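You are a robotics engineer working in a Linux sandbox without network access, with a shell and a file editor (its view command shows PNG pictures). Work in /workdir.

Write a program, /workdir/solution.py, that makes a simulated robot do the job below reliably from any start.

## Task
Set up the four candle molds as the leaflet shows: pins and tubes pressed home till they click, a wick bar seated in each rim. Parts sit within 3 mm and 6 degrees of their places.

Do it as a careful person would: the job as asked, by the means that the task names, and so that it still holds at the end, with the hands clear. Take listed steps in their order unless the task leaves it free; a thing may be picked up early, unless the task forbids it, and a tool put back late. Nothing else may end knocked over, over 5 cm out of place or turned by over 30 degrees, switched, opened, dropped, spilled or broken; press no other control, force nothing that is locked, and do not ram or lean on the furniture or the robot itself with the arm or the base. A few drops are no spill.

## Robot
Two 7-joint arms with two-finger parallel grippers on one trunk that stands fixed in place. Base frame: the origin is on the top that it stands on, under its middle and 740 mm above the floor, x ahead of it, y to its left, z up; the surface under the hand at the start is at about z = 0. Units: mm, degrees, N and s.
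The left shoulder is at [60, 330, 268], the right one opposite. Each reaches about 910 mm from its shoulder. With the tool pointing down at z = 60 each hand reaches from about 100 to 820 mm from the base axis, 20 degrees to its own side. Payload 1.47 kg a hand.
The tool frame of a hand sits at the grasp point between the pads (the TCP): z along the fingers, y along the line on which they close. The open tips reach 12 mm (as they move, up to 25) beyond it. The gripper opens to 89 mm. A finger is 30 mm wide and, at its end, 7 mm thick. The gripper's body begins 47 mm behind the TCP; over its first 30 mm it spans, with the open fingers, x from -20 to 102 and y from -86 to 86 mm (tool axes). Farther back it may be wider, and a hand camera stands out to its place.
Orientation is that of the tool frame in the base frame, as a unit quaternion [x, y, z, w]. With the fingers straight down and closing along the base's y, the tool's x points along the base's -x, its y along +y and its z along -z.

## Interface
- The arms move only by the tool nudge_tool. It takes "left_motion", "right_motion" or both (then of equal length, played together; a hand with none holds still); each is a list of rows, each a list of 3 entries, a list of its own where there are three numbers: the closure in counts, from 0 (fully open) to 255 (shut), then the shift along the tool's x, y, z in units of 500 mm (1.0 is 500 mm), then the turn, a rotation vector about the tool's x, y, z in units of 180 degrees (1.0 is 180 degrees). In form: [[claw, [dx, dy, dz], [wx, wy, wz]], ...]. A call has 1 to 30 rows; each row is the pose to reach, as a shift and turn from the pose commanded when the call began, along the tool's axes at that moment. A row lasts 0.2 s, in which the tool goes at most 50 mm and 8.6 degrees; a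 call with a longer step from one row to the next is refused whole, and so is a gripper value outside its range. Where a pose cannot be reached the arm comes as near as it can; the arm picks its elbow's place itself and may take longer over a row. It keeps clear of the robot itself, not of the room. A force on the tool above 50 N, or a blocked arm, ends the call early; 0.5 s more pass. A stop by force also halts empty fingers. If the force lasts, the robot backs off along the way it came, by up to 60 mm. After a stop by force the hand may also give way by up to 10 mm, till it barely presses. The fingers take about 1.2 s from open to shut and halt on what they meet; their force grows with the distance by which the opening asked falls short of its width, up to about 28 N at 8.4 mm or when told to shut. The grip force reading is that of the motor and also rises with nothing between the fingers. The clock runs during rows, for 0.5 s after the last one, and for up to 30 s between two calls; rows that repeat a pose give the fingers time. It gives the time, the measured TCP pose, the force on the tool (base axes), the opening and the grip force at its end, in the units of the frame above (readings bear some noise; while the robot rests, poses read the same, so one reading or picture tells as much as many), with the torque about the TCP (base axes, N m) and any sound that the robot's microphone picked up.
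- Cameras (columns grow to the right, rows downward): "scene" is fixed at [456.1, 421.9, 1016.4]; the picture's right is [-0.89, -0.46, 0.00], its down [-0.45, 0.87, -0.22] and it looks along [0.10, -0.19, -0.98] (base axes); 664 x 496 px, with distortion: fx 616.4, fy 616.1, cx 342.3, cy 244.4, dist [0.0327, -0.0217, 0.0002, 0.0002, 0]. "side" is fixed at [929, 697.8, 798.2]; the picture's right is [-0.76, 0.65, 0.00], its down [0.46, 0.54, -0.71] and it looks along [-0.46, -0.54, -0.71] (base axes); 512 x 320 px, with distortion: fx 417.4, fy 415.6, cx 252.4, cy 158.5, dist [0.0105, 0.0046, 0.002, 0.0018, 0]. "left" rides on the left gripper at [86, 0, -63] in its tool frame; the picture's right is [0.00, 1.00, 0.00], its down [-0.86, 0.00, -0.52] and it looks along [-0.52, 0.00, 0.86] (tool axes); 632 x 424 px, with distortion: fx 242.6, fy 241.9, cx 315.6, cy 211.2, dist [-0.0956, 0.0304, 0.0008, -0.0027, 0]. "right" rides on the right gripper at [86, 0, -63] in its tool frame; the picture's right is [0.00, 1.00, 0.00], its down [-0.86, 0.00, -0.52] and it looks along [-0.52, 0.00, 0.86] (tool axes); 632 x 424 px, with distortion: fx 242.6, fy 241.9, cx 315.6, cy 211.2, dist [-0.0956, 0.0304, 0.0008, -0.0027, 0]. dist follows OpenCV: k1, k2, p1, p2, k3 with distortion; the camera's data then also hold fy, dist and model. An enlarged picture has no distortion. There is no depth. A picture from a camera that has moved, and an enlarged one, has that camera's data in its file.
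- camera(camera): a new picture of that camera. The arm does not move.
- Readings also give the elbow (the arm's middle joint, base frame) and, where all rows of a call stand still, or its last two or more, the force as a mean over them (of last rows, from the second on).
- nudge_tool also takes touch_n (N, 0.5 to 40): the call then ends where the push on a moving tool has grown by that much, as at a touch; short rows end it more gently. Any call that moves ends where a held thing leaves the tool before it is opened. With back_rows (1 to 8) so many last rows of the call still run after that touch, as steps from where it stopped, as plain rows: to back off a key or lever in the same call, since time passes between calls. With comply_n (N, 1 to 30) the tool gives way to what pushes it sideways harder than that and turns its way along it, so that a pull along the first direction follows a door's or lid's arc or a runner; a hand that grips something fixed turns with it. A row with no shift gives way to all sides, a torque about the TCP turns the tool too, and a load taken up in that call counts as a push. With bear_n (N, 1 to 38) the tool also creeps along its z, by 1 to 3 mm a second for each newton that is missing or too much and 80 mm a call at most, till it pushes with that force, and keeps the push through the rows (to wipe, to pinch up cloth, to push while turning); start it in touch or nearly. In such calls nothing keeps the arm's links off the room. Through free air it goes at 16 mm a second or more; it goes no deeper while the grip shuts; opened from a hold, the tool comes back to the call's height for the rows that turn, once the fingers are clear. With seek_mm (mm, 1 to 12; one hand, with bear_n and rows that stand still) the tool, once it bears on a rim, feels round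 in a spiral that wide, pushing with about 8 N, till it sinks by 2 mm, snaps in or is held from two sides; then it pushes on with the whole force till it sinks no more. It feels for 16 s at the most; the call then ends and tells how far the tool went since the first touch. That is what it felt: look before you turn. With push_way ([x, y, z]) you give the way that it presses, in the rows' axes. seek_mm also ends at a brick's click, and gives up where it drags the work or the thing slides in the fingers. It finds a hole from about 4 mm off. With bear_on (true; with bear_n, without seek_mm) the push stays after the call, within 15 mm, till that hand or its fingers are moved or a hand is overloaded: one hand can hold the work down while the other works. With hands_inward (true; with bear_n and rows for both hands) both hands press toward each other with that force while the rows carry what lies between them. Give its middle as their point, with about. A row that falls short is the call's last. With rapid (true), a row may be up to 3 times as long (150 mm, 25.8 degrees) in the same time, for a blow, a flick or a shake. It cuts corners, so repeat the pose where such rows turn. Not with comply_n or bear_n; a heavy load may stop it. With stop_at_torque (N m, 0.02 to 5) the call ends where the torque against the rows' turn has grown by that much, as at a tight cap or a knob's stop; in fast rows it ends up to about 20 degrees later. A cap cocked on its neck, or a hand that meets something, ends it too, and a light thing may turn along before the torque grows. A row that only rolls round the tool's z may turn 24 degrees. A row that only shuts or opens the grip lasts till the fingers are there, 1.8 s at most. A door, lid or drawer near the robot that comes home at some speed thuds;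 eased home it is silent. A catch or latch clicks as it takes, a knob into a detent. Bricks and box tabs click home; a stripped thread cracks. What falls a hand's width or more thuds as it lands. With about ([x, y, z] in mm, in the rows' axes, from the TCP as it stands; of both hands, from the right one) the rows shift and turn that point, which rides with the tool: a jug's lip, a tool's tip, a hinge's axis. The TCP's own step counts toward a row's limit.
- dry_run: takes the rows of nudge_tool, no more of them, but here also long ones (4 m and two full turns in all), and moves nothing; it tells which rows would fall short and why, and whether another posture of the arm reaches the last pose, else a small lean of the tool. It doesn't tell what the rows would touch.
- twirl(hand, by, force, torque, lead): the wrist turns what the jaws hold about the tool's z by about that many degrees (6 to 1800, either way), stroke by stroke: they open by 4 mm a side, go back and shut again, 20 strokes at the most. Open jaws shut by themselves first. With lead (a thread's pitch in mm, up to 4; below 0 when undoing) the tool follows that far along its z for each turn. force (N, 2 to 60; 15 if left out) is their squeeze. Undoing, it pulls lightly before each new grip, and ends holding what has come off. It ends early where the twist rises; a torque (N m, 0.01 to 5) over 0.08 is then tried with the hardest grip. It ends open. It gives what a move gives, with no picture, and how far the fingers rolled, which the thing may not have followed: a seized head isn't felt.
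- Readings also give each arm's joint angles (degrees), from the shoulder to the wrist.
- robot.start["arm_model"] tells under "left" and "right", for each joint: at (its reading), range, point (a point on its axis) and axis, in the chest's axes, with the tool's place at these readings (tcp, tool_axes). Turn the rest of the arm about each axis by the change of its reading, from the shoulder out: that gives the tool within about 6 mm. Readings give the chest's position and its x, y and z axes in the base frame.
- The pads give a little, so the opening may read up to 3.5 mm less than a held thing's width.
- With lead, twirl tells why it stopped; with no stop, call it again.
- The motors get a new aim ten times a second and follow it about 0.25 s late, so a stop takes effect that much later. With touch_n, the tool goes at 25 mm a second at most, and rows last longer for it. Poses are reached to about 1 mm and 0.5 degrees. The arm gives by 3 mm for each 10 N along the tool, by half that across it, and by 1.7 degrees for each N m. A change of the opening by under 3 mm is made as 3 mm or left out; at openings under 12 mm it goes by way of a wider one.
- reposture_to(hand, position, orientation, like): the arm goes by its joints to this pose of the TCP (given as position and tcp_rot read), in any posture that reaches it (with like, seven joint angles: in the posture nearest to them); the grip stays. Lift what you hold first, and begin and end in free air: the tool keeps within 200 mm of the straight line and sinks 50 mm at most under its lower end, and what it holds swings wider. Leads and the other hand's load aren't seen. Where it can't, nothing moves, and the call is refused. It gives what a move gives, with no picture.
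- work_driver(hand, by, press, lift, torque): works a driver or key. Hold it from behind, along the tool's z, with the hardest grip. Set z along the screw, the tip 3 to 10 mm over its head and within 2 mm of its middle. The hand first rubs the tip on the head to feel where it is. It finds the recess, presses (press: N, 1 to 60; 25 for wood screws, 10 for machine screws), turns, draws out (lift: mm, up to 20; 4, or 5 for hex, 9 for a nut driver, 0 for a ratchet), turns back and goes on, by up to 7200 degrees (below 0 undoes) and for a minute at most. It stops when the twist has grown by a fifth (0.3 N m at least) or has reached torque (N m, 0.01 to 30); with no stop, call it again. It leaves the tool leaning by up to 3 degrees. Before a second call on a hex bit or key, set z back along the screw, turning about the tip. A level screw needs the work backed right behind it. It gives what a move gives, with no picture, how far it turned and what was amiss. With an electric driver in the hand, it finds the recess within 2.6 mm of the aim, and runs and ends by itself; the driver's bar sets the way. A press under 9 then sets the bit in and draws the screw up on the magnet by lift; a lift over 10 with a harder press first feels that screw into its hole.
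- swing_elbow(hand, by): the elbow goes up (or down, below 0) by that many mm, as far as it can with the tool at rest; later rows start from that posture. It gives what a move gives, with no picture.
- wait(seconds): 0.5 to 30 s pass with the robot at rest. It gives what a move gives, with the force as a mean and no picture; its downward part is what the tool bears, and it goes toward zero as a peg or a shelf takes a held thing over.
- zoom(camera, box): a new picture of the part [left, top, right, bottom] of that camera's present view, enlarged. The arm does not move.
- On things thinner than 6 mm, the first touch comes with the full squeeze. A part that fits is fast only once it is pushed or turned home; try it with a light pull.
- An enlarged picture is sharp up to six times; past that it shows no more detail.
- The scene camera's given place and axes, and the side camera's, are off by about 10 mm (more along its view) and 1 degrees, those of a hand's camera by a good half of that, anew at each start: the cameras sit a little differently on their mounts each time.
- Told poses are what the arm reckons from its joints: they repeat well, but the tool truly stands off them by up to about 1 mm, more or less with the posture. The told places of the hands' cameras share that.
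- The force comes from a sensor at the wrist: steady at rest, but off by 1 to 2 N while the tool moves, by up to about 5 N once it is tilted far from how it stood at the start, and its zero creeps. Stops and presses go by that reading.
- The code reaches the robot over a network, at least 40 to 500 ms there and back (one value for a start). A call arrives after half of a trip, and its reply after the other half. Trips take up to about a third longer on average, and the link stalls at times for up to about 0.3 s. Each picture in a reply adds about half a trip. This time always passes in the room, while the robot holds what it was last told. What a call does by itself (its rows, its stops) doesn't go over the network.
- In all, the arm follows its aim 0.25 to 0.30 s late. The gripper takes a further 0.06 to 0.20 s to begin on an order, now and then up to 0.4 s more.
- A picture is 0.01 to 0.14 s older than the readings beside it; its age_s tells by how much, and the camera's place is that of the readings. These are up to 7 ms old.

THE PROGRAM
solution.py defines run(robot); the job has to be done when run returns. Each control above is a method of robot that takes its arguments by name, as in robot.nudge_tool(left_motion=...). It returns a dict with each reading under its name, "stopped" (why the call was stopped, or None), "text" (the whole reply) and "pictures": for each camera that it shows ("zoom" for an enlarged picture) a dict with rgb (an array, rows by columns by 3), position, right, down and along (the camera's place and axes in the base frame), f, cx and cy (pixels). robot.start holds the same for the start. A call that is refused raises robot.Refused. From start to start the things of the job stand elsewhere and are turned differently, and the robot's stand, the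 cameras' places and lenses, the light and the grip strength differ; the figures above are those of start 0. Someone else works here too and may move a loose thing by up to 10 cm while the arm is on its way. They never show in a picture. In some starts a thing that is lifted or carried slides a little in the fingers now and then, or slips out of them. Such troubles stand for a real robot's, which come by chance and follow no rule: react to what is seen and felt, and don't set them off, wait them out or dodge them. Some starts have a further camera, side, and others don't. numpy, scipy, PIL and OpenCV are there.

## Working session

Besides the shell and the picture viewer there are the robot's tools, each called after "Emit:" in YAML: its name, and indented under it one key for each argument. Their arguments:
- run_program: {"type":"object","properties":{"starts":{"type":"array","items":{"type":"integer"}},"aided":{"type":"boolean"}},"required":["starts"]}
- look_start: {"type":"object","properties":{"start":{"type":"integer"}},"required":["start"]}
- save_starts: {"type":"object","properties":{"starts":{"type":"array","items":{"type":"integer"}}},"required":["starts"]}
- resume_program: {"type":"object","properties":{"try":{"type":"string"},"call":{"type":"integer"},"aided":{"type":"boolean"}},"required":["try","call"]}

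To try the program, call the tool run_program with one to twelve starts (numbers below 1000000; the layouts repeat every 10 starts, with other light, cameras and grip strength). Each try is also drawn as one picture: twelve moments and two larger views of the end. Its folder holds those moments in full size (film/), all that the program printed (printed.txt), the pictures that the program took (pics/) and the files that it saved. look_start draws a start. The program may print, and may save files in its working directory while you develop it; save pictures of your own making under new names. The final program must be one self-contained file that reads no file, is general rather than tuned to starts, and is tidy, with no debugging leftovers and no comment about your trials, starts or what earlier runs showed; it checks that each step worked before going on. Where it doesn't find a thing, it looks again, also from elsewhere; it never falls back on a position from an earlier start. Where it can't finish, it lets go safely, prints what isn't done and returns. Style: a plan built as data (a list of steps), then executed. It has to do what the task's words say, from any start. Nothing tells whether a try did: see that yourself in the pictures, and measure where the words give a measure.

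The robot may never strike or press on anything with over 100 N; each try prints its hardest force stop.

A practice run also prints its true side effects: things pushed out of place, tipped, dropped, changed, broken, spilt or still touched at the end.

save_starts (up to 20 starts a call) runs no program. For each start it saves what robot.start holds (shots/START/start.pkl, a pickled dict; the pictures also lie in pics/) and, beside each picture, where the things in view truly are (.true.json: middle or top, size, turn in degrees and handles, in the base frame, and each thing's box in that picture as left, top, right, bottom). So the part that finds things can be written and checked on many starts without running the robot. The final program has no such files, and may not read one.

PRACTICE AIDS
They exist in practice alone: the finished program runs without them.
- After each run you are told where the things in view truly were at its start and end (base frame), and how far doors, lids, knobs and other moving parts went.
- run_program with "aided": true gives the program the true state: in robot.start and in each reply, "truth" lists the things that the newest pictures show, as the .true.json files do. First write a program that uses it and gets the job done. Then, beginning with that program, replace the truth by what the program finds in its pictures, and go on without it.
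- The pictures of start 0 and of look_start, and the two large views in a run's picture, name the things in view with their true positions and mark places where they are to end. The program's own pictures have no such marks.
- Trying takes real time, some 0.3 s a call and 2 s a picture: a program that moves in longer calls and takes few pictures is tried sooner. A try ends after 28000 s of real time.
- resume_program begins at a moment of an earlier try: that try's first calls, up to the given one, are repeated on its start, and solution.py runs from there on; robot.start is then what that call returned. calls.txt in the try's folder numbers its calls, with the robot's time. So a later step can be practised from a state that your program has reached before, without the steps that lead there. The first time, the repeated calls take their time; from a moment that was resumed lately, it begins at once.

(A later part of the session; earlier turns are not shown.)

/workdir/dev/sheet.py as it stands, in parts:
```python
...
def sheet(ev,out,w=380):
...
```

```bash
cd /workdir; grep -E '^(grasp|put|in hand|down|locate|check|FILLED|!!!)' runs/047_start321/log.txt | sed -e 's/  */ /g' | cut -c1-150
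```

```text
grasp wick bar [180.4 0.3 8.2] y72.9 t87.2 T[181.0, -1.0, 9.0] y-107.0 t90 cost 12.0 tilt 3 open 34 (11, 16) False [ 24. -11. 46. 151. 18. 38. -18.]
locate wick bar [180.8 -1.8 7.8] y73.1 t90.3 T[181.0, -1.0, 9.0] y-107.0 t90 0.91 moved [ 0.4 -2.1 -0.4]
grasp wick bar [180.8 -1.8 7.8] y73.1 t90.3 T[181.0, -1.0, 9.0] y-107.0 t90 cost 12.0 tilt 1 open 34 (11, 16) False [ 35. -10. 36. 152. 9. 37. -10.]
put [362.4 -19.8 7.9] cost 0.7 [ 15. 7. 31. 135. -6. 38. -29.]
in hand [ 0. 0.1 -0.6 0.2 1. 0.4] 0.84
down at -0.3
locate wick bar [362.8 -19.4 16.3] y80.4 t89.9 T[362.0, -19.0, 17.0] y-100.0 t90 0.93 moved [-0. 0.3 -0.3]
grasp wick bar [362.8 -19.4 16.3] y80.4 t89.9 T[362.0, -19.0, 17.0] y-100.0 t90 cost 3.5 tilt 35 open 74 (53, 59) False [ 26. 3. 32. 144. -65. 38. -58
locate wick bar [363.6 -18.4 16.9] y79.9 t91.1 T[362.0, -19.0, 17.0] y-100.0 t90 0.91 moved [0.8 1. 0.5]
grasp wick bar [363.6 -18.4 16.9] y79.9 t91.1 T[362.0, -19.0, 17.0] y-100.0 t90 cost 3.5 tilt 35 open 74 (53, 59) False [ 35. 3. 23. 144. -64. 38. -58
put [362.4 -19.8 7.9] cost 0.8 [ -8. 31. 38. 116. 21. 65. -134.]
in hand [-0.3 0.1 -0.3 -0.2 0.8 0. ] 0.93
down at 0.6
locate wick bar [363.2 -20.7 15. ] y59.4 t0.5 T[363.0, -20.0, 15.0] y-120.0 t0 0.97 moved [ 0.9 -1.2 -2.3]
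grasp wick bar [363.2 -20.7 15. ] y59.4 t0.5 T[363.0, -20.0, 15.0] y-120.0 t0 cost 0.0 tilt 1 open 34 (16, 20) True [ 19. 6. 27. 135. -4. 41. -11.]
locate wick bar [363.2 -20.9 14.9] y59.5 t0.4 T[363.0, -20.0, 15.0] y-120.0 t0 0.95 moved [ 0. -0.2 -0.2]
grasp wick bar [363.2 -20.9 14.9] y59.5 t0.4 T[363.0, -20.0, 15.0] y-120.0 t0 cost 0.0 tilt 0 open 34 (16, 20) True [ 21. 6. 24. 135. -4. 39. -11.]
in hand [-0.5 0. 0.4 0. -0.5 0.2] 0.9
check wick bar [ 483.9 -199.7 87. ] y-45.0 t0.1 T[484.0, -200.0, 87.0] y135.0 t0 [-0.3 -0.1 0.1 0.1 -0. -0. ] 0.93
FILLED wick bar [ 483.9 -199.7 87. ] y-45.0 t0.1 T[484.0, -200.0, 87.0] y135.0 t0
check wick bar [ 539.8 -254.8 117. ] y-45.0 t0.1 T[540.0, -254.0, 117.0] y-45.0 t0 [ 0.3 0.1 0. -0.8 0.4 0.2] 0.78
check wick bar [ 595. -309.9 117. ] y-45.0 t0.1 T[595.0, -310.0, 117.0] y135.0 t0 [ 0.6 -0.5 0. -0.1 0.7 -0.1] 0.8
check wick bar [ 650.2 -365. 87. ] y-45.0 t0.1 T[651.0, -365.0, 87.0] y135.0 t0 [ 0.8 -0.5 0.1 -0.8 -0. -0.6] 0.74
check wick bar [ 483.9 -199.7 87. ] y-45.0 t0.1 T[484.0, -200.0, 87.0] y135.0 t0 [ 0.2 -0.2 0. -0.2 0.2 0.3] 0.83
```

View /workdir/runs/047_start321/film.png

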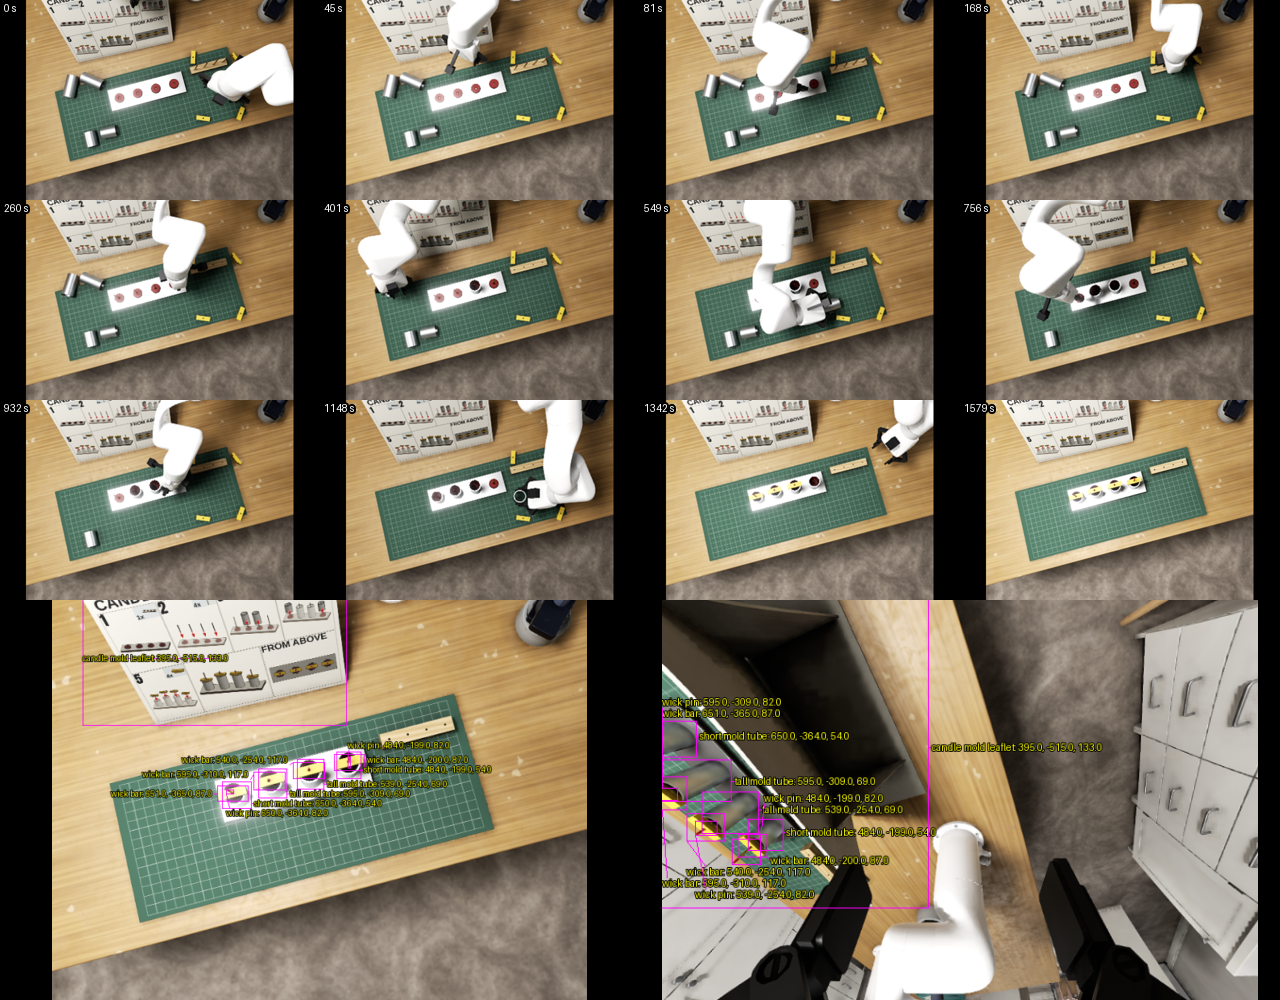

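```bash
cd /workdir && python dev/final.py && cp solution.py dev/final_048.py && md5sum solution.py && diff dev/final_045.py solution.py
```

```text
long []
unused def run
undefined set()
1867 lines
dc214b476fa9f37de799533544be74f5  solution.py
9c9
< from functools import cached_property
---
> from functools import cached_property, partial
869,870c869,877
<     def route(self, start, end, tool_balls, obstacles):
<         """Postures that lead from start to end with straight, free lines between them."""
---
>     def route(self, start, end, tool_balls, obstacles, bounds=()):
>         """Postures that lead from start to end with straight, free lines between them; None if none are found.
> 
>         bounds are solids that only the TCP stays away from.
>         """
>         def room(postures):
>             points = self.tool(postures)[:, None, :3, 3]
>             return np.c_[self.clearance(postures, tool_balls, obstacles), gap(points, 0, bounds) / 3]
> 
872c879
<         allowed = self.clearance(ends, tool_balls, obstacles) - 3
---
>         allowed = room(ends) - 3
877,879c884,885
<             away = np.abs(postures[:, None] - ends).max(2)
<             least = np.minimum((allowed + 0.15 * away).min(1), 10)
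<             blocked = self.clearance(postures, tool_balls, obstacles) < least
---
>             away = np.abs(postures[:, None] - ends).max(2, keepdims=True)
>             blocked = (room(postures) < np.minimum((allowed + 0.15 * away).min(1), 10)).any(1)
902c908
<             raise Setback("no free way for the arm")
---
>             return None
1025,1027c1031,1037
<     def travel(self, end, obstacles):
<         """Goes to a posture by the joints, in legs short enough for the arm to take them straight."""
<         for corner in self.arm.route(self.posture, end, self.tool_balls(), obstacles):
---
>     def travel(self, end, obstacles, bounds=()):
>         """Goes to a posture by the joints, within bounds if it can, in legs short enough to be taken straight."""
>         route = partial(self.arm.route, self.posture, end, self.tool_balls(), obstacles)
>         corners = bounds and route(bounds) or route()
>         if not corners:
>             raise Setback("no free way for the arm")
>         for corner in corners:
1170,1171c1180,1185
< def side_grasps(part):
<     """Grasps across a bar that lies plug down. Those that are rolled against it make it follow the pads."""
---
> def side_grasps(part, quarters):
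>     """Grasps across a bar that lies so many quarter turns from plug down, and is put down that way again.
> 
>     Those that are rolled against it make it follow the pads.
>     """
>     lying, widths = turn("x", 90 * quarters), (11, 16) if quarters % 2 else (16, 20)
1175,1178c1189,1193
<         direct = not (tilt or roll or along)
<         cost = (0 if direct else 2) + abs(tilt) / 20 + abs(roll) / 6 + abs(along) / 20 + height / 2 + (opening < 30)
<         yield Grasp(cost, part.pose @ turn("x", roll) @ way, hand_balls(opening), opening, (16, 20), inverse(way),
<                     UPRIGHT, direct)
---
>         direct = not (quarters or tilt or roll or along)
>         cost = 0 if direct else 12 if quarters else 2
>         yield Grasp(cost + abs(tilt) / 20 + abs(roll) / 6 + abs(along) / 20 + height / 2 + (opening < 30),
>                     part.pose @ turn("x", roll - 90 * quarters) @ way, hand_balls(opening), opening, widths,
>                     inverse(way) @ lying, lying, direct)
1186,1187c1201
<     if abs(roll) < 40:
<         yield from side_grasps(part)
---
>     yield from side_grasps(part, round(roll / 90))
1211a1226,1227
> # In the board's frame: from where a dropped part might roll over the table's front edge.
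> BRINK = box((0, 1120, 0), (4000, 2000, 4000))
1296a1313,1321
>     def passable(self, hand, start, end):
>         """Whether the way is free for a straight move of a hand that is near its start."""
>         postures, balls, obstacles = hand.posture[None], hand.tool_balls(), self.obstacles(hand)
>         for pose in displaced(start, np.outer(np.linspace(0, 1, 7), difference(start, end))):
>             postures, reached = hand.arm.follow(postures, pose, 2)
>             if not reached[0] or hand.arm.clearance(postures, balls, obstacles)[0] < 1:
>                 return False
>         return True
> 
1298c1323
<         """Brings a hand to a posture, after the other hand has made way."""
---
>         """Brings a hand to a posture, after the other hand has made way; a load is kept low and over the board."""
1300c1325,1327
<         hand.travel(posture, self.obstacles(hand))
---
>         ceiling = max(hand.pose[2, 3], hand.arm.tool(posture)[2, 3], 150) + 100
>         bounds = [BRINK.at(self.board.pose), box((0, 0, ceiling + 1000), (4000, 4000, 2000))]
>         hand.travel(posture, self.obstacles(hand), bounds if hand.load else ())
1511c1538
<         hand.move(raised(hand.pose, max(HOVER, self.way_up(hand))), 12)
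---
>         self.lift_load(hand)
1512a1540,1549
> 
>     def lift_load(self, hand):
>         """Lifts the part that was just gripped. A tube from the board's front edge is taken inward as it rises."""
>         start, end = raised(hand.pose, 10), raised(hand.pose, max(HOVER, self.way_up(hand)))
>         if hand.load.shape in TUBES and BRINK.at(self.board.pose).distance(hand.load.middle) < 20:
>             aims = (shift(*self.board.pose[:3, :2] @ (aside, -1) * way) @ end
>                     for way in (60, 45, 30) for aside in (0, 1, -1))
>             end = next((aim for aim in aims if self.passable(hand, start, aim)), end)
>             hand.move(start, 12)
>         hand.move(end, 12)
```

Emit:
run_program:
  starts: [430,431,432,433,434,435,436,437,438,439]

```text
start 430: the program ran to its end; ended at 1265 s after 732 calls; force stops 0; side effects: none; picture: runs/048_start430/film.png
truly, at the start (base frame, mm): wick bar middle [351.0, 257.0, 15.0], turned 41.0 degrees; wick bar middle [247.0, 325.0, 15.0], turned 56.0 degrees; wick bar middle [410.0, 373.0, 9.0], turned -16.0 degrees; wick bar middle [283.0, 155.0, 15.0], turned -154.0 degrees; wick pin middle [335.0, 118.0, 66.0], turned -180.0 degrees; short mold tube middle [487.0, 287.0, 31.0], turned 107.0 degrees; wick pin middle [295.0, 118.0, 66.0], turned -180.0 degrees; tall mold tube middle [833.0, 58.0, 31.0], turned -90.0 degrees; wick pin middle [255.0, 118.0, 66.0], turned -180.0 degrees; tall mold tube middle [825.0, 187.0, 31.0], turned 20.0 degrees; wick pin middle [215.0, 118.0, 66.0], turned -180.0 degrees; short mold tube middle [708.0, 258.0, 31.0], turned -167.0 degrees; candle mold leaflet middle [544.0, -102.0, 133.0], turned -174.0 degrees; work board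 middle [550.0, 202.0, 17.0], turned -180.0 degrees; mold rack middle [550.0, 152.0, 22.0], turned -180.0 degrees
truly, at the end (base frame, mm): wick bar middle [668.0, 153.0, 87.0], turned 0.0 degrees; wick bar middle [434.0, 152.0, 87.0], turned 1.0 degrees; wick bar middle [590.0, 152.0, 117.0], turned -180.0 degrees; wick bar middle [512.0, 152.0, 117.0], turned 180.0 degrees; wick pin middle [667.0, 152.0, 82.0], turned -172.0 degrees; short mold tube middle [667.0, 152.0, 54.0], turned 70.0 degrees; wick pin middle [589.0, 152.0, 82.0], turned -174.0 degrees; tall mold tube middle [589.0, 152.0, 69.0], turned -29.0 degrees; wick pin middle [511.0, 152.0, 82.0], turned 172.0 degrees; tall mold tube middle [511.0, 152.0, 69.0], turned 8.0 degrees; wick pin middle [433.0, 152.0, 82.0], turned -178.0 degrees; short mold tube middle [433.0, 152.0, 54.0], turned 128.0 degrees
All four molds are set up.

start 431: the program ran to its end; ended at 1398 s after 842 calls; force stops 0; side effects: none; picture: runs/048_start431/film.png
truly, at the start (base frame, mm): wick bar middle [344.0, -186.0, 15.0], turned -153.0 degrees; wick bar middle [453.0, 100.0, 15.0], turned 9.0 degrees; wick bar middle [547.0, -23.0, 15.0], turned 112.0 degrees; wick bar middle [257.0, -26.0, 9.0], turned -114.0 degrees; wick pin middle [391.0, -153.0, 66.0], turned 135.0 degrees; short mold tube middle [789.0, -328.0, 31.0], turned 42.0 degrees; wick pin middle [363.0, -125.0, 66.0], turned 135.0 degrees; tall mold tube middle [711.0, -565.0, 31.0], turned -70.0 degrees; wick pin middle [335.0, -97.0, 66.0], turned 135.0 degrees; tall mold tube middle [646.0, -498.0, 31.0], turned 6.0 degrees; wick pin middle [306.0, -68.0, 66.0], turned 135.0 degrees; short mold tube middle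 [851.0, -378.0, 31.0], turned 135.0 degrees; candle mold leaflet middle [395.0, -515.0, 133.0], turned 133.0 degrees; work board middle [602.0, -246.0, 17.0], turned 135.0 degrees; mold rack middle [567.0, -282.0, 22.0], turned 135.0 degrees
truly, at the end (base frame, mm): wick bar middle [650.0, -363.0, 87.0], turned 135.0 degrees; wick bar middle [540.0, -255.0, 117.0], turned -45.0 degrees; wick bar middle [595.0, -309.0, 117.0], turned 135.0 degrees; wick bar middle [485.0, -199.0, 87.0], turned 135.0 degrees; wick pin middle [650.0, -364.0, 82.0], turned 135.0 degrees; short mold tube middle [650.0, -364.0, 54.0], turned 5.0 degrees; wick pin middle [595.0, -309.0, 82.0], turned 135.0 degrees; tall mold tube middle [595.0, -309.0, 69.0], turned -155.0 degrees; wick pin middle [540.0, -254.0, 82.0], turned 135.0 degrees; tall mold tube middle [540.0, -254.0, 69.0], turned -15.0 degrees; wick pin middle [484.0, -199.0, 82.0], turned 135.0 degrees; short mold tube middle [484.0, -199.0, 54.0], turned -105.0 degrees; candle mold leaflet middle [395.0, -515.0, 133.0], turned 133.0 degrees
All four molds are set up.

start 432: the program ran to its end; ended at 1181 s after 731 calls; force stops 0; side effects: none; picture: runs/048_start432/film.png
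truly, at the start (base frame, mm): wick bar middle [520.0, -88.0, 14.0], turned -122.0 degrees; wick bar middle [315.0, 96.0, 9.0], turned 66.0 degrees; wick bar middle [544.0, -284.0, 15.0], turned 155.0 degrees; wick bar middle [330.0, -15.0, 15.0], turned -20.0 degrees; wick pin middle [285.0, -188.0, 66.0], turned 135.0 degrees; short mold tube middle [573.0, -495.0, 31.0], turned -42.0 degrees; wick pin middle [257.0, -160.0, 66.0], turned 135.0 degrees; tall mold tube middle [648.0, -419.0, 31.0], turned 35.0 degrees; wick pin middle [229.0, -132.0, 66.0], turned 135.0 degrees; tall mold tube middle [766.0, -371.0, 31.0], turned -110.0 degrees; wick pin middle [200.0, -104.0, 66.0], turned 135.0 degrees; short mold tube middle [864.0, -472.0, 28.0], turned -127.0 degrees; mold rack middle [461.0, -317.0, 22.0], turned 135.0 degrees; work board middle [496.0, -281.0, 17.0], turned 135.0 degrees; candle mold leaflet middle [277.0, -524.0, 133.0], turned 144.0 degrees
truly, at the end (base frame, mm): wick bar middle [488.0, -344.0, 117.0], turned -45.0 degrees; wick bar middle [379.0, -234.0, 87.0], turned -45.0 degrees; wick bar middle [544.0, -399.0, 87.0], turned 135.0 degrees; wick bar middle [432.0, -289.0, 117.0], turned -45.0 degrees; wick pin middle [544.0, -399.0, 82.0], turned 135.0 degrees; short mold tube middle [544.0, -399.0, 54.0], turned -44.0 degrees; wick pin middle [488.0, -344.0, 82.0], turned 135.0 degrees; tall mold tube middle [488.0, -344.0, 69.0], turned -26.0 degrees; wick pin middle [433.0, -289.0, 82.0], turned 135.0 degrees; tall mold tube middle [433.0, -289.0, 69.0], turned -109.0 degrees; wick pin middle [378.0, -234.0, 82.0], turned 141.0 degrees; short mold tube middle [378.0, -234.0, 54.0], turned -175.0 degrees; candle mold leaflet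 middle [277.0, -524.0, 133.0], turned 144.0 degrees
All four molds are set up.

start 433: the program ran to its end; ended at 997 s after 662 calls; force stops 0; side effects: none; picture: runs/048_start433/film.png
truly, at the start (base frame, mm): wick bar middle [433.0, -262.0, 15.0], turned 133.0 degrees; wick bar middle [385.0, -98.0, 15.0], turned 132.0 degrees; wick bar middle [344.0, -196.0, 15.0], turned 157.0 degrees; wick bar middle [641.0, -151.0, 15.0], turned -88.0 degrees; wick pin middle [391.0, -153.0, 66.0], turned 135.0 degrees; short mold tube middle [816.0, -424.0, 31.0], turned -35.0 degrees; wick pin middle [363.0, -125.0, 66.0], turned 135.0 degrees; tall mold tube middle [919.0, -318.0, 28.0], turned -70.0 degrees; wick pin middle [335.0, -97.0, 66.0], turned 135.0 degrees; tall mold tube middle [718.0, -551.0, 31.0], turned 178.0 degrees; wick pin middle [306.0, -68.0, 66.0], turned 135.0 degrees; short mold tube middle [832.0, -265.0, 31.0], turned 149.0 degrees; candle mold leaflet middle [408.0, -528.0, 133.0], turned 146.0 degrees; mold rack middle [567.0, -282.0, 22.0], turned 135.0 degrees; work board middle [602.0, -246.0, 17.0], turned 135.0 degrees
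truly, at the end (base frame, mm): wick bar middle [595.0, -310.0, 117.0], turned 135.0 degrees; wick bar middle [485.0, -199.0, 87.0], turned 135.0 degrees; wick bar middle [540.0, -254.0, 117.0], turned 135.0 degrees; wick bar middle [651.0, -365.0, 87.0], turned -45.0 degrees; wick pin middle [650.0, -364.0, 82.0], turned 135.0 degrees; short mold tube middle [650.0, -364.0, 54.0], turned -50.0 degrees; wick pin middle [595.0, -309.0, 82.0], turned 135.0 degrees; tall mold tube middle [595.0, -309.0, 69.0], turned -107.0 degrees; wick pin middle [540.0, -254.0, 82.0], turned 135.0 degrees; tall mold tube middle [540.0, -254.0, 69.0], turned -135.0 degrees; wick pin middle [485.0, -199.0, 82.0], turned 146.0 degrees; short mold tube middle [485.0, -199.0, 54.0], turned -117.0 degrees; candle mold leaflet middle [408.0, -528.0, 133.0], turned 146.0 degrees
All four molds are set up.

start 434: the program ran to its end; ended at 1580 s after 859 calls; force stops 0; side effects: none; picture: runs/048_start434/film.png
truly, at the start (base frame, mm): wick bar middle [538.0, -93.0, 12.0], turned 23.0 degrees; wick bar middle [325.0, -112.0, 15.0], turned 60.0 degrees; wick bar middle [578.0, -200.0, 15.0], turned 170.0 degrees; wick bar middle [180.0, -159.0, 15.0], turned -161.0 degrees; wick pin middle [320.0, -224.0, 66.0], turned 135.0 degrees; short mold tube middle [702.0, -414.0, 31.0], turned 50.0 degrees; wick pin middle [292.0, -196.0, 66.0], turned 135.0 degrees; tall mold tube middle [654.0, -306.0, 31.0], turned -158.0 degrees; wick pin middle [264.0, -167.0, 66.0], turned 135.0 degrees; tall mold tube middle [791.0, -337.0, 28.0], turned 144.0 degrees; wick pin middle [236.0, -139.0, 66.0], turned 135.0 degrees; short mold tube middle [727.0, -622.0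, 31.0], turned 113.0 degrees; candle mold leaflet middle [294.0, -555.0, 133.0], turned 122.0 degrees; mold rack middle [496.0, -352.0, 22.0], turned 135.0 degrees; work board middle [532.0, -317.0, 17.0], turned 135.0 degrees
truly, at the end (base frame, mm): wick bar middle [524.0, -379.0, 117.0], turned -45.0 degrees; wick bar middle [469.0, -325.0, 117.0], turned -45.0 degrees; wick bar middle [579.0, -435.0, 87.0], turned 135.0 degrees; wick bar middle [414.0, -269.0, 87.0], turned 135.0 degrees; wick pin middle [579.0, -435.0, 82.0], turned 135.0 degrees; short mold tube middle [579.0, -435.0, 54.0], turned 3.0 degrees; wick pin middle [524.0, -380.0, 82.0], turned 135.0 degrees; tall mold tube middle [524.0, -380.0, 69.0], turned -130.0 degrees; wick pin middle [469.0, -325.0, 82.0], turned 135.0 degrees; tall mold tube middle [469.0, -325.0, 69.0], turned -97.0 degrees; wick pin middle [414.0, -270.0, 82.0], turned 135.0 degrees; short mold tube middle [414.0, -270.0, 54.0], turned -75.0 degrees; candle mold leaflet middle [294.0, -555.0, 133.0], turned 122.0 degrees
All four molds are set up.

start 435: the program ran to its end; ended at 1293 s after 800 calls; force stops 0; side effects: none; picture: runs/048_start435/film.png
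truly, at the start (base frame, mm): wick bar middle [605.0, -55.0, 15.0], turned -80.0 degrees; wick bar middle [283.0, -112.0, 15.0], turned -113.0 degrees; wick bar middle [591.0, -184.0, 15.0], turned 94.0 degrees; wick bar middle [451.0, 98.0, 9.0], turned 120.0 degrees; wick pin middle [427.0, -189.0, 66.0], turned 135.0 degrees; short mold tube middle [857.0, -451.0, 31.0], turned 155.0 degrees; wick pin middle [398.0, -160.0, 66.0], turned 135.0 degrees; tall mold tube middle [736.0, -551.0, 31.0], turned 179.0 degrees; wick pin middle [370.0, -132.0, 66.0], turned 135.0 degrees; tall mold tube middle [733.0, -229.0, 31.0], turned 78.0 degrees; wick pin middle [342.0, -104.0, 66.0], turned 135.0 degrees; short mold tube middle [915.0, -365.0, 31.0], turned -169.0 degrees; candle mold leaflet middle [377.0, -446.0, 133.0], turned 132.0 degrees; mold rack middle [602.0, -317.0, 22.0], turned 135.0 degrees; work board middle [638.0, -282.0, 17.0], turned 135.0 degrees
truly, at the end (base frame, mm): wick bar middle [629.0, -345.0, 117.0], turned -45.0 degrees; wick bar middle [574.0, -289.0, 117.0], turned -45.0 degrees; wick bar middle [685.0, -399.0, 87.0], turned 135.0 degrees; wick bar middle [518.0, -236.0, 87.0], turned 135.0 degrees; wick pin middle [685.0, -399.0, 82.0], turned 136.0 degrees; short mold tube middle [685.0, -399.0, 54.0], turned -11.0 degrees; wick pin middle [630.0, -345.0, 82.0], turned 135.0 degrees; tall mold tube middle [630.0, -345.0, 69.0], turned -14.0 degrees; wick pin middle [574.0, -290.0, 82.0], turned 135.0 degrees; tall mold tube middle [574.0, -290.0, 69.0], turned -9.0 degrees; wick pin middle [519.0, -235.0, 82.0], turned 135.0 degrees; short mold tube middle [519.0, -235.0, 54.0], turned 171.0 degrees; candle mold leaflet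 middle [377.0, -446.0, 133.0], turned 132.0 degrees
All four molds are set up.

start 436: the program ran to its end; ended at 1123 s after 680 calls; force stops 0; side effects: none; picture: runs/048_start436/film.png
truly, at the start (base frame, mm): wick bar middle [249.0, 144.0, 15.0], turned 179.0 degrees; wick bar middle [152.0, 246.0, 9.0], turned 54.0 degrees; wick bar middle [572.0, 254.0, 15.0], turned -31.0 degrees; wick bar middle [500.0, 78.0, 15.0], turned 163.0 degrees; wick pin middle [335.0, 118.0, 66.0], turned -180.0 degrees; short mold tube middle [902.0, 149.0, 31.0], turned -145.0 degrees; wick pin middle [295.0, 118.0, 66.0], turned -180.0 degrees; tall mold tube middle [652.0, 308.0, 31.0], turned -136.0 degrees; wick pin middle [255.0, 118.0, 66.0], turned -180.0 degrees; tall mold tube middle [759.0, 334.0, 31.0], turned 153.0 degrees; wick pin middle [215.0, 118.0, 66.0], turned -180.0 degrees; short mold tube middle [798.0, 76.0, 31.0], turned -152.0 degrees; candle mold leaflet middle [493.0, -131.0, 133.0], turned 176.0 degrees; mold rack middle [550.0, 152.0, 22.0], turned -180.0 degrees; work board middle [550.0, 202.0, 17.0], turned -180.0 degrees
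truly, at the end (base frame, mm): wick bar middle [512.0, 152.0, 117.0], turned 180.0 degrees; wick bar middle [433.0, 153.0, 87.0], turned 1.0 degrees; wick bar middle [668.0, 152.0, 87.0], turned 0.0 degrees; wick bar middle [590.0, 152.0, 117.0], turned -180.0 degrees; wick pin middle [667.0, 152.0, 82.0], turned 172.0 degrees; short mold tube middle [667.0, 152.0, 54.0], turned -86.0 degrees; wick pin middle [589.0, 152.0, 82.0], turned -175.0 degrees; tall mold tube middle [589.0, 152.0, 69.0], turned -90.0 degrees; wick pin middle [511.0, 152.0, 82.0], turned -174.0 degrees; tall mold tube middle [511.0, 152.0, 69.0], turned 155.0 degrees; wick pin middle [433.0, 152.0, 82.0], turned 176.0 degrees; short mold tube middle [433.0, 152.0, 54.0], turned -87.0 degrees
All four molds are set up.

start 437: the program ran to its end; ended at 1521 s after 840 calls; force stops 0; side effects: none; picture: runs/048_start437/film.png
truly, at the start (base frame, mm): wick bar middle [418.0, -26.0, 15.0], turned -65.0 degrees; wick bar middle [423.0, -110.0, 15.0], turned -110.0 degrees; wick bar middle [346.0, -197.0, 15.0], turned 177.0 degrees; wick bar middle [639.0, -56.0, 12.0], turned 83.0 degrees; wick pin middle [391.0, -153.0, 66.0], turned 135.0 degrees; short mold tube middle [930.0, -372.0, 31.0], turned -38.0 degrees; wick pin middle [363.0, -125.0, 66.0], turned 135.0 degrees; tall mold tube middle [761.0, -575.0, 31.0], turned 112.0 degrees; wick pin middle [335.0, -97.0, 66.0], turned 135.0 degrees; tall mold tube middle [648.0, -232.0, 31.0], turned 13.0 degrees; wick pin middle [306.0, -68.0, 66.0], turned 135.0 degrees; short mold tube middle [836.0, -451.0, 31.0], turned -158.0 degrees; candle mold leaflet middle [455.0, -492.0, 133.0], turned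 133.0 degrees; mold rack middle [567.0, -282.0, 22.0], turned 135.0 degrees; work board middle [602.0, -246.0, 17.0], turned 135.0 degrees
truly, at the end (base frame, mm): wick bar middle [485.0, -199.0, 87.0], turned -45.0 degrees; wick bar middle [594.0, -309.0, 117.0], turned -44.0 degrees; wick bar middle [539.0, -253.0, 117.0], turned 135.0 degrees; wick bar middle [650.0, -364.0, 87.0], turned 135.0 degrees; wick pin middle [650.0, -364.0, 82.0], turned 135.0 degrees; short mold tube middle [650.0, -364.0, 54.0], turned -105.0 degrees; wick pin middle [595.0, -309.0, 82.0], turned 135.0 degrees; tall mold tube middle [595.0, -309.0, 69.0], turned -21.0 degrees; wick pin middle [540.0, -254.0, 82.0], turned 136.0 degrees; tall mold tube middle [540.0, -254.0, 69.0], turned 21.0 degrees; wick pin middle [485.0, -199.0, 82.0], turned 145.0 degrees; short mold tube middle [485.0, -199.0, 54.0], turned -105.0 degrees; candle mold leaflet middle [455.0, -492.0, 133.0], turned 133.0 degrees
All four molds are set up.

start 438: the program ran to its end; ended at 1080 s after 655 calls; force stops 0; side effects: none; picture: runs/048_start438/film.png
truly, at the start (base frame, mm): wick bar middle [639.0, -110.0, 15.0], turned 139.0 degrees; wick bar middle [414.0, -214.0, 12.0], turned 41.0 degrees; wick bar middle [692.0, -60.0, 15.0], turned 174.0 degrees; wick bar middle [509.0, 120.0, 15.0], turned -11.0 degrees; wick pin middle [427.0, -118.0, 66.0], turned 135.0 degrees; short mold tube middle [733.0, -506.0, 31.0], turned 156.0 degrees; wick pin middle [398.0, -90.0, 66.0], turned 135.0 degrees; tall mold tube middle [851.0, -427.0, 31.0], turned -167.0 degrees; wick pin middle [370.0, -61.0, 66.0], turned 135.0 degrees; tall mold tube middle [938.0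, -335.0, 31.0], turned -129.0 degrees; wick pin middle [342.0, -33.0, 66.0], turned 135.0 degrees; short mold tube middle [742.0, -231.0, 31.0], turned 96.0 degrees; candle mold leaflet middle [419.0, -472.0, 133.0], turned 140.0 degrees; mold rack middle [602.0, -246.0, 22.0], turned 135.0 degrees; work board middle [638.0, -211.0, 17.0], turned 135.0 degrees
truly, at the end (base frame, mm): wick bar middle [685.0, -329.0, 87.0], turned 135.0 degrees; wick bar middle [575.0, -219.0, 117.0], turned -45.0 degrees; wick bar middle [631.0, -274.0, 117.0], turned 135.0 degrees; wick bar middle [520.0, -164.0, 87.0], turned -44.0 degrees; wick pin middle [685.0, -329.0, 82.0], turned 135.0 degrees; short mold tube middle [685.0, -329.0, 54.0], turned -83.0 degrees; wick pin middle [630.0, -274.0, 82.0], turned 135.0 degrees; tall mold tube middle [630.0, -274.0, 69.0], turned -113.0 degrees; wick pin middle [575.0, -219.0, 82.0], turned 135.0 degrees; tall mold tube middle [575.0, -219.0, 69.0], turned -110.0 degrees; wick pin middle [520.0, -163.0, 82.0], turned 149.0 degrees; short mold tube middle [520.0, -163.0, 54.0], turned 41.0 degrees; candle mold leaflet middle [419.0, -472.0, 133.0], turned 140.0 degrees
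All four molds are set up.

start 439: the program ran to its end; ended at 1581 s after 980 calls; force stops 0; side effects: none; picture: runs/048_start439/film.png
truly, at the start (base frame, mm): wick bar middle [570.0, 94.0, 7.0], turned -37.0 degrees; wick bar middle [346.0, -1.0, 15.0], turned -42.0 degrees; wick bar middle [517.0, -322.0, 11.0], turned 105.0 degrees; wick bar middle [585.0, -16.0, 15.0], turned -68.0 degrees; wick pin middle [391.0, -82.0, 66.0], turned 135.0 degrees; short mold tube middle [722.0, -190.0, 31.0], turned 24.0 degrees; wick pin middle [363.0, -54.0, 66.0], turned 135.0 degrees; tall mold tube middle [604.0, -399.0, 30.0], turned -41.0 degrees; wick pin middle [334.0, -26.0, 66.0], turned 135.0 degrees; tall mold tube middle [837.0, -229.0, 31.0], turned 77.0 degrees; wick pin middle [306.0, 2.0, 66.0], turned 135.0 degrees; short mold tube middle [931.0, -398.0, 29.0], turned 61.0 degrees; candle mold leaflet middle [453.0, -483.0, 133.0], turned 133.0 degrees; mold rack middle [567.0, -211.0, 22.0], turned 135.0 degrees; work board middle [602.0, -175.0, 17.0], turned 135.0 degrees
truly, at the end (base frame, mm): wick bar middle [483.0, -128.0, 87.0], turned -45.0 degrees; wick bar middle [539.0, -183.0, 117.0], turned -45.0 degrees; wick bar middle [650.0, -294.0, 87.0], turned 135.0 degrees; wick bar middle [594.0, -238.0, 117.0], turned -45.0 degrees; wick pin middle [650.0, -294.0, 82.0], turned 135.0 degrees; short mold tube middle [650.0, -294.0, 54.0], turned 160.0 degrees; wick pin middle [595.0, -239.0, 82.0], turned 135.0 degrees; tall mold tube middle [595.0, -239.0, 69.0], turned 126.0 degrees; wick pin middle [539.0, -183.0, 82.0], turned 135.0 degrees; tall mold tube middle [539.0, -183.0, 69.0], turned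 -2.0 degrees; wick pin middle [484.0, -128.0, 82.0], turned 147.0 degrees; short mold tube middle [484.0, -128.0, 54.0], turned 1.0 degrees; candle mold leaflet middle [453.0, -483.0, 133.0], turned 133.0 degrees
All four molds are set up.
```

```bash
cd /workdir && md5sum solution.py dev/final_048.py
for s in 430 431 432 433 434 435 436 437 438 439; do echo -n "$s: "; awk '$4=="camera"{printf "%s ",$1}' runs/048_start$s/calls.txt | cut -d' ' -f11-; done
cd dev && python - <<'EOF'
import cv2,glob,numpy as np
ims=[]
for s in range(430,440):
    F=sorted(glob.glob(f'/workdir/runs/048_start{s}/film/*.png')); row=[]
    for f in (F[0],F[-1]):
        im=cv2.resize(cv2.imread(f),(400,300),interpolation=cv2.INTER_AREA); cv2.putText(im,f'{s} {f.split("_")[-1][:-4]}',(5,290),0,0.7,(0,0,255),2); row.append(im)
    ims.append(np.vstack(row))
cv2.imwrite('x.png',np.vstack([np.hstack(ims[:5]),np.hstack(ims[5:])]))
EOF
```

```text
dc214b476fa9f37de799533544be74f5  solution.py
dc214b476fa9f37de799533544be74f5  dev/final_048.py
430: 472 476 686 693 723 728 
431: 833 838 
432: 475 483 723 727 
433: 654 658 
434: 848 855 
435: 627 634 791 796 
436: 670 676 
437: 831 836 
438: 643 651 
439: 498 502 969 976 
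```

View /workdir/dev/x.png

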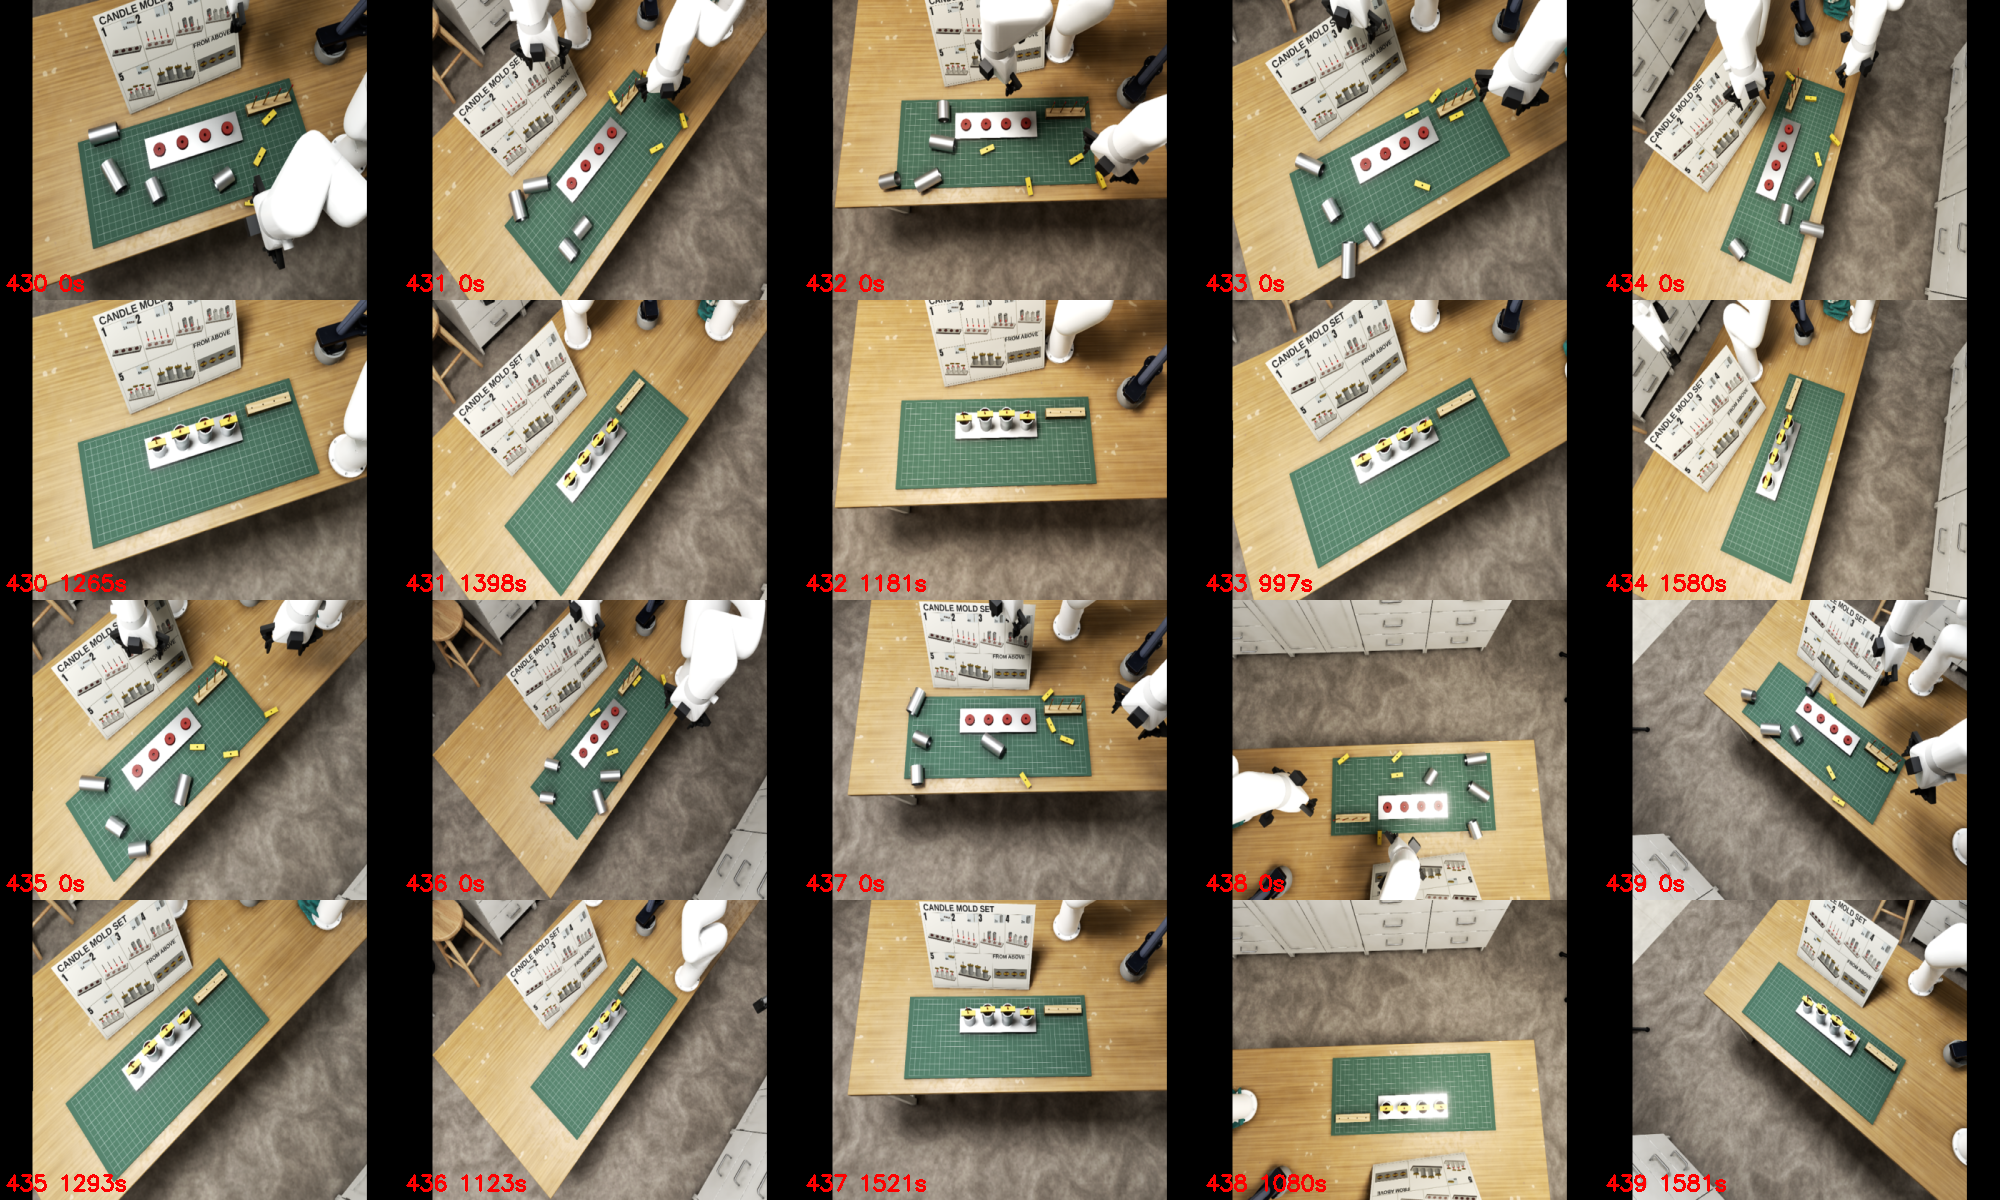

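```bash
cd /workdir && md5sum solution.py dev/final_048.py && wc -l solution.py && cat dev/sheet.py && ls -d */ | head -50 && ls -d */048* 2>/dev/null
```

```text
dc214b476fa9f37de799533544be74f5  solution.py
dc214b476fa9f37de799533544be74f5  dev/final_048.py
1867 solution.py
"""sheet.py RUN out call before after [...]: pictures around calls"""
import cv2, glob, numpy as np, os, sys
def sheet(ev,out,w=380):
    rows=[]
    for d,c,b,a in ev:
        d='/workdir/runs/'+d
        L=[l.split() for l in open(d+'/calls.txt').read().splitlines()]
        C=[int(l[0]) for l in L if l[3] in('camera','zoom')]
        P=sorted((p for p in glob.glob(d+'/pics/*.png') if not os.path.basename(p).startswith('000')),key=lambda p:int(os.path.basename(p).split('_')[0]))
        i=min(range(len(C)),key=lambda k:abs(C[k]-c))
        for k in range(max(i-b,0),min(i+a+1,len(C))):
            im=cv2.resize(cv2.imread(P[k]),(w,w*255//380),interpolation=cv2.INTER_AREA); cv2.putText(im,f'{d[-3:]} call {C[k]}',(5,20),0,0.6,(0,0,255),2); rows.append(im)
    rows+= [0*rows[0]]*(-len(rows)%5)
    cv2.imwrite(out,np.vstack([np.hstack(rows[i:i+5]) for i in range(0,len(rows),5)]))
dev/
pics/
runs/
shots/
start0/
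runs/048_start430
runs/048_start431
runs/048_start432
runs/048_start433
runs/048_start434
runs/048_start435
runs/048_start436
runs/048_start437
runs/048_start438
runs/048_start439
```

```bash
cd /workdir/dev && python -c "from sheet import *; sheet([('048_start430',472,3,1),('048_start430',686,3,1),('048_start432',475,3,1),('048_start435',627,3,1),('048_start439',498,3,1)],'x.png')"; ls -la x.png
```

```text
-rw-r--r-- 1 agent agent 4125734 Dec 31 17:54 x.png
```

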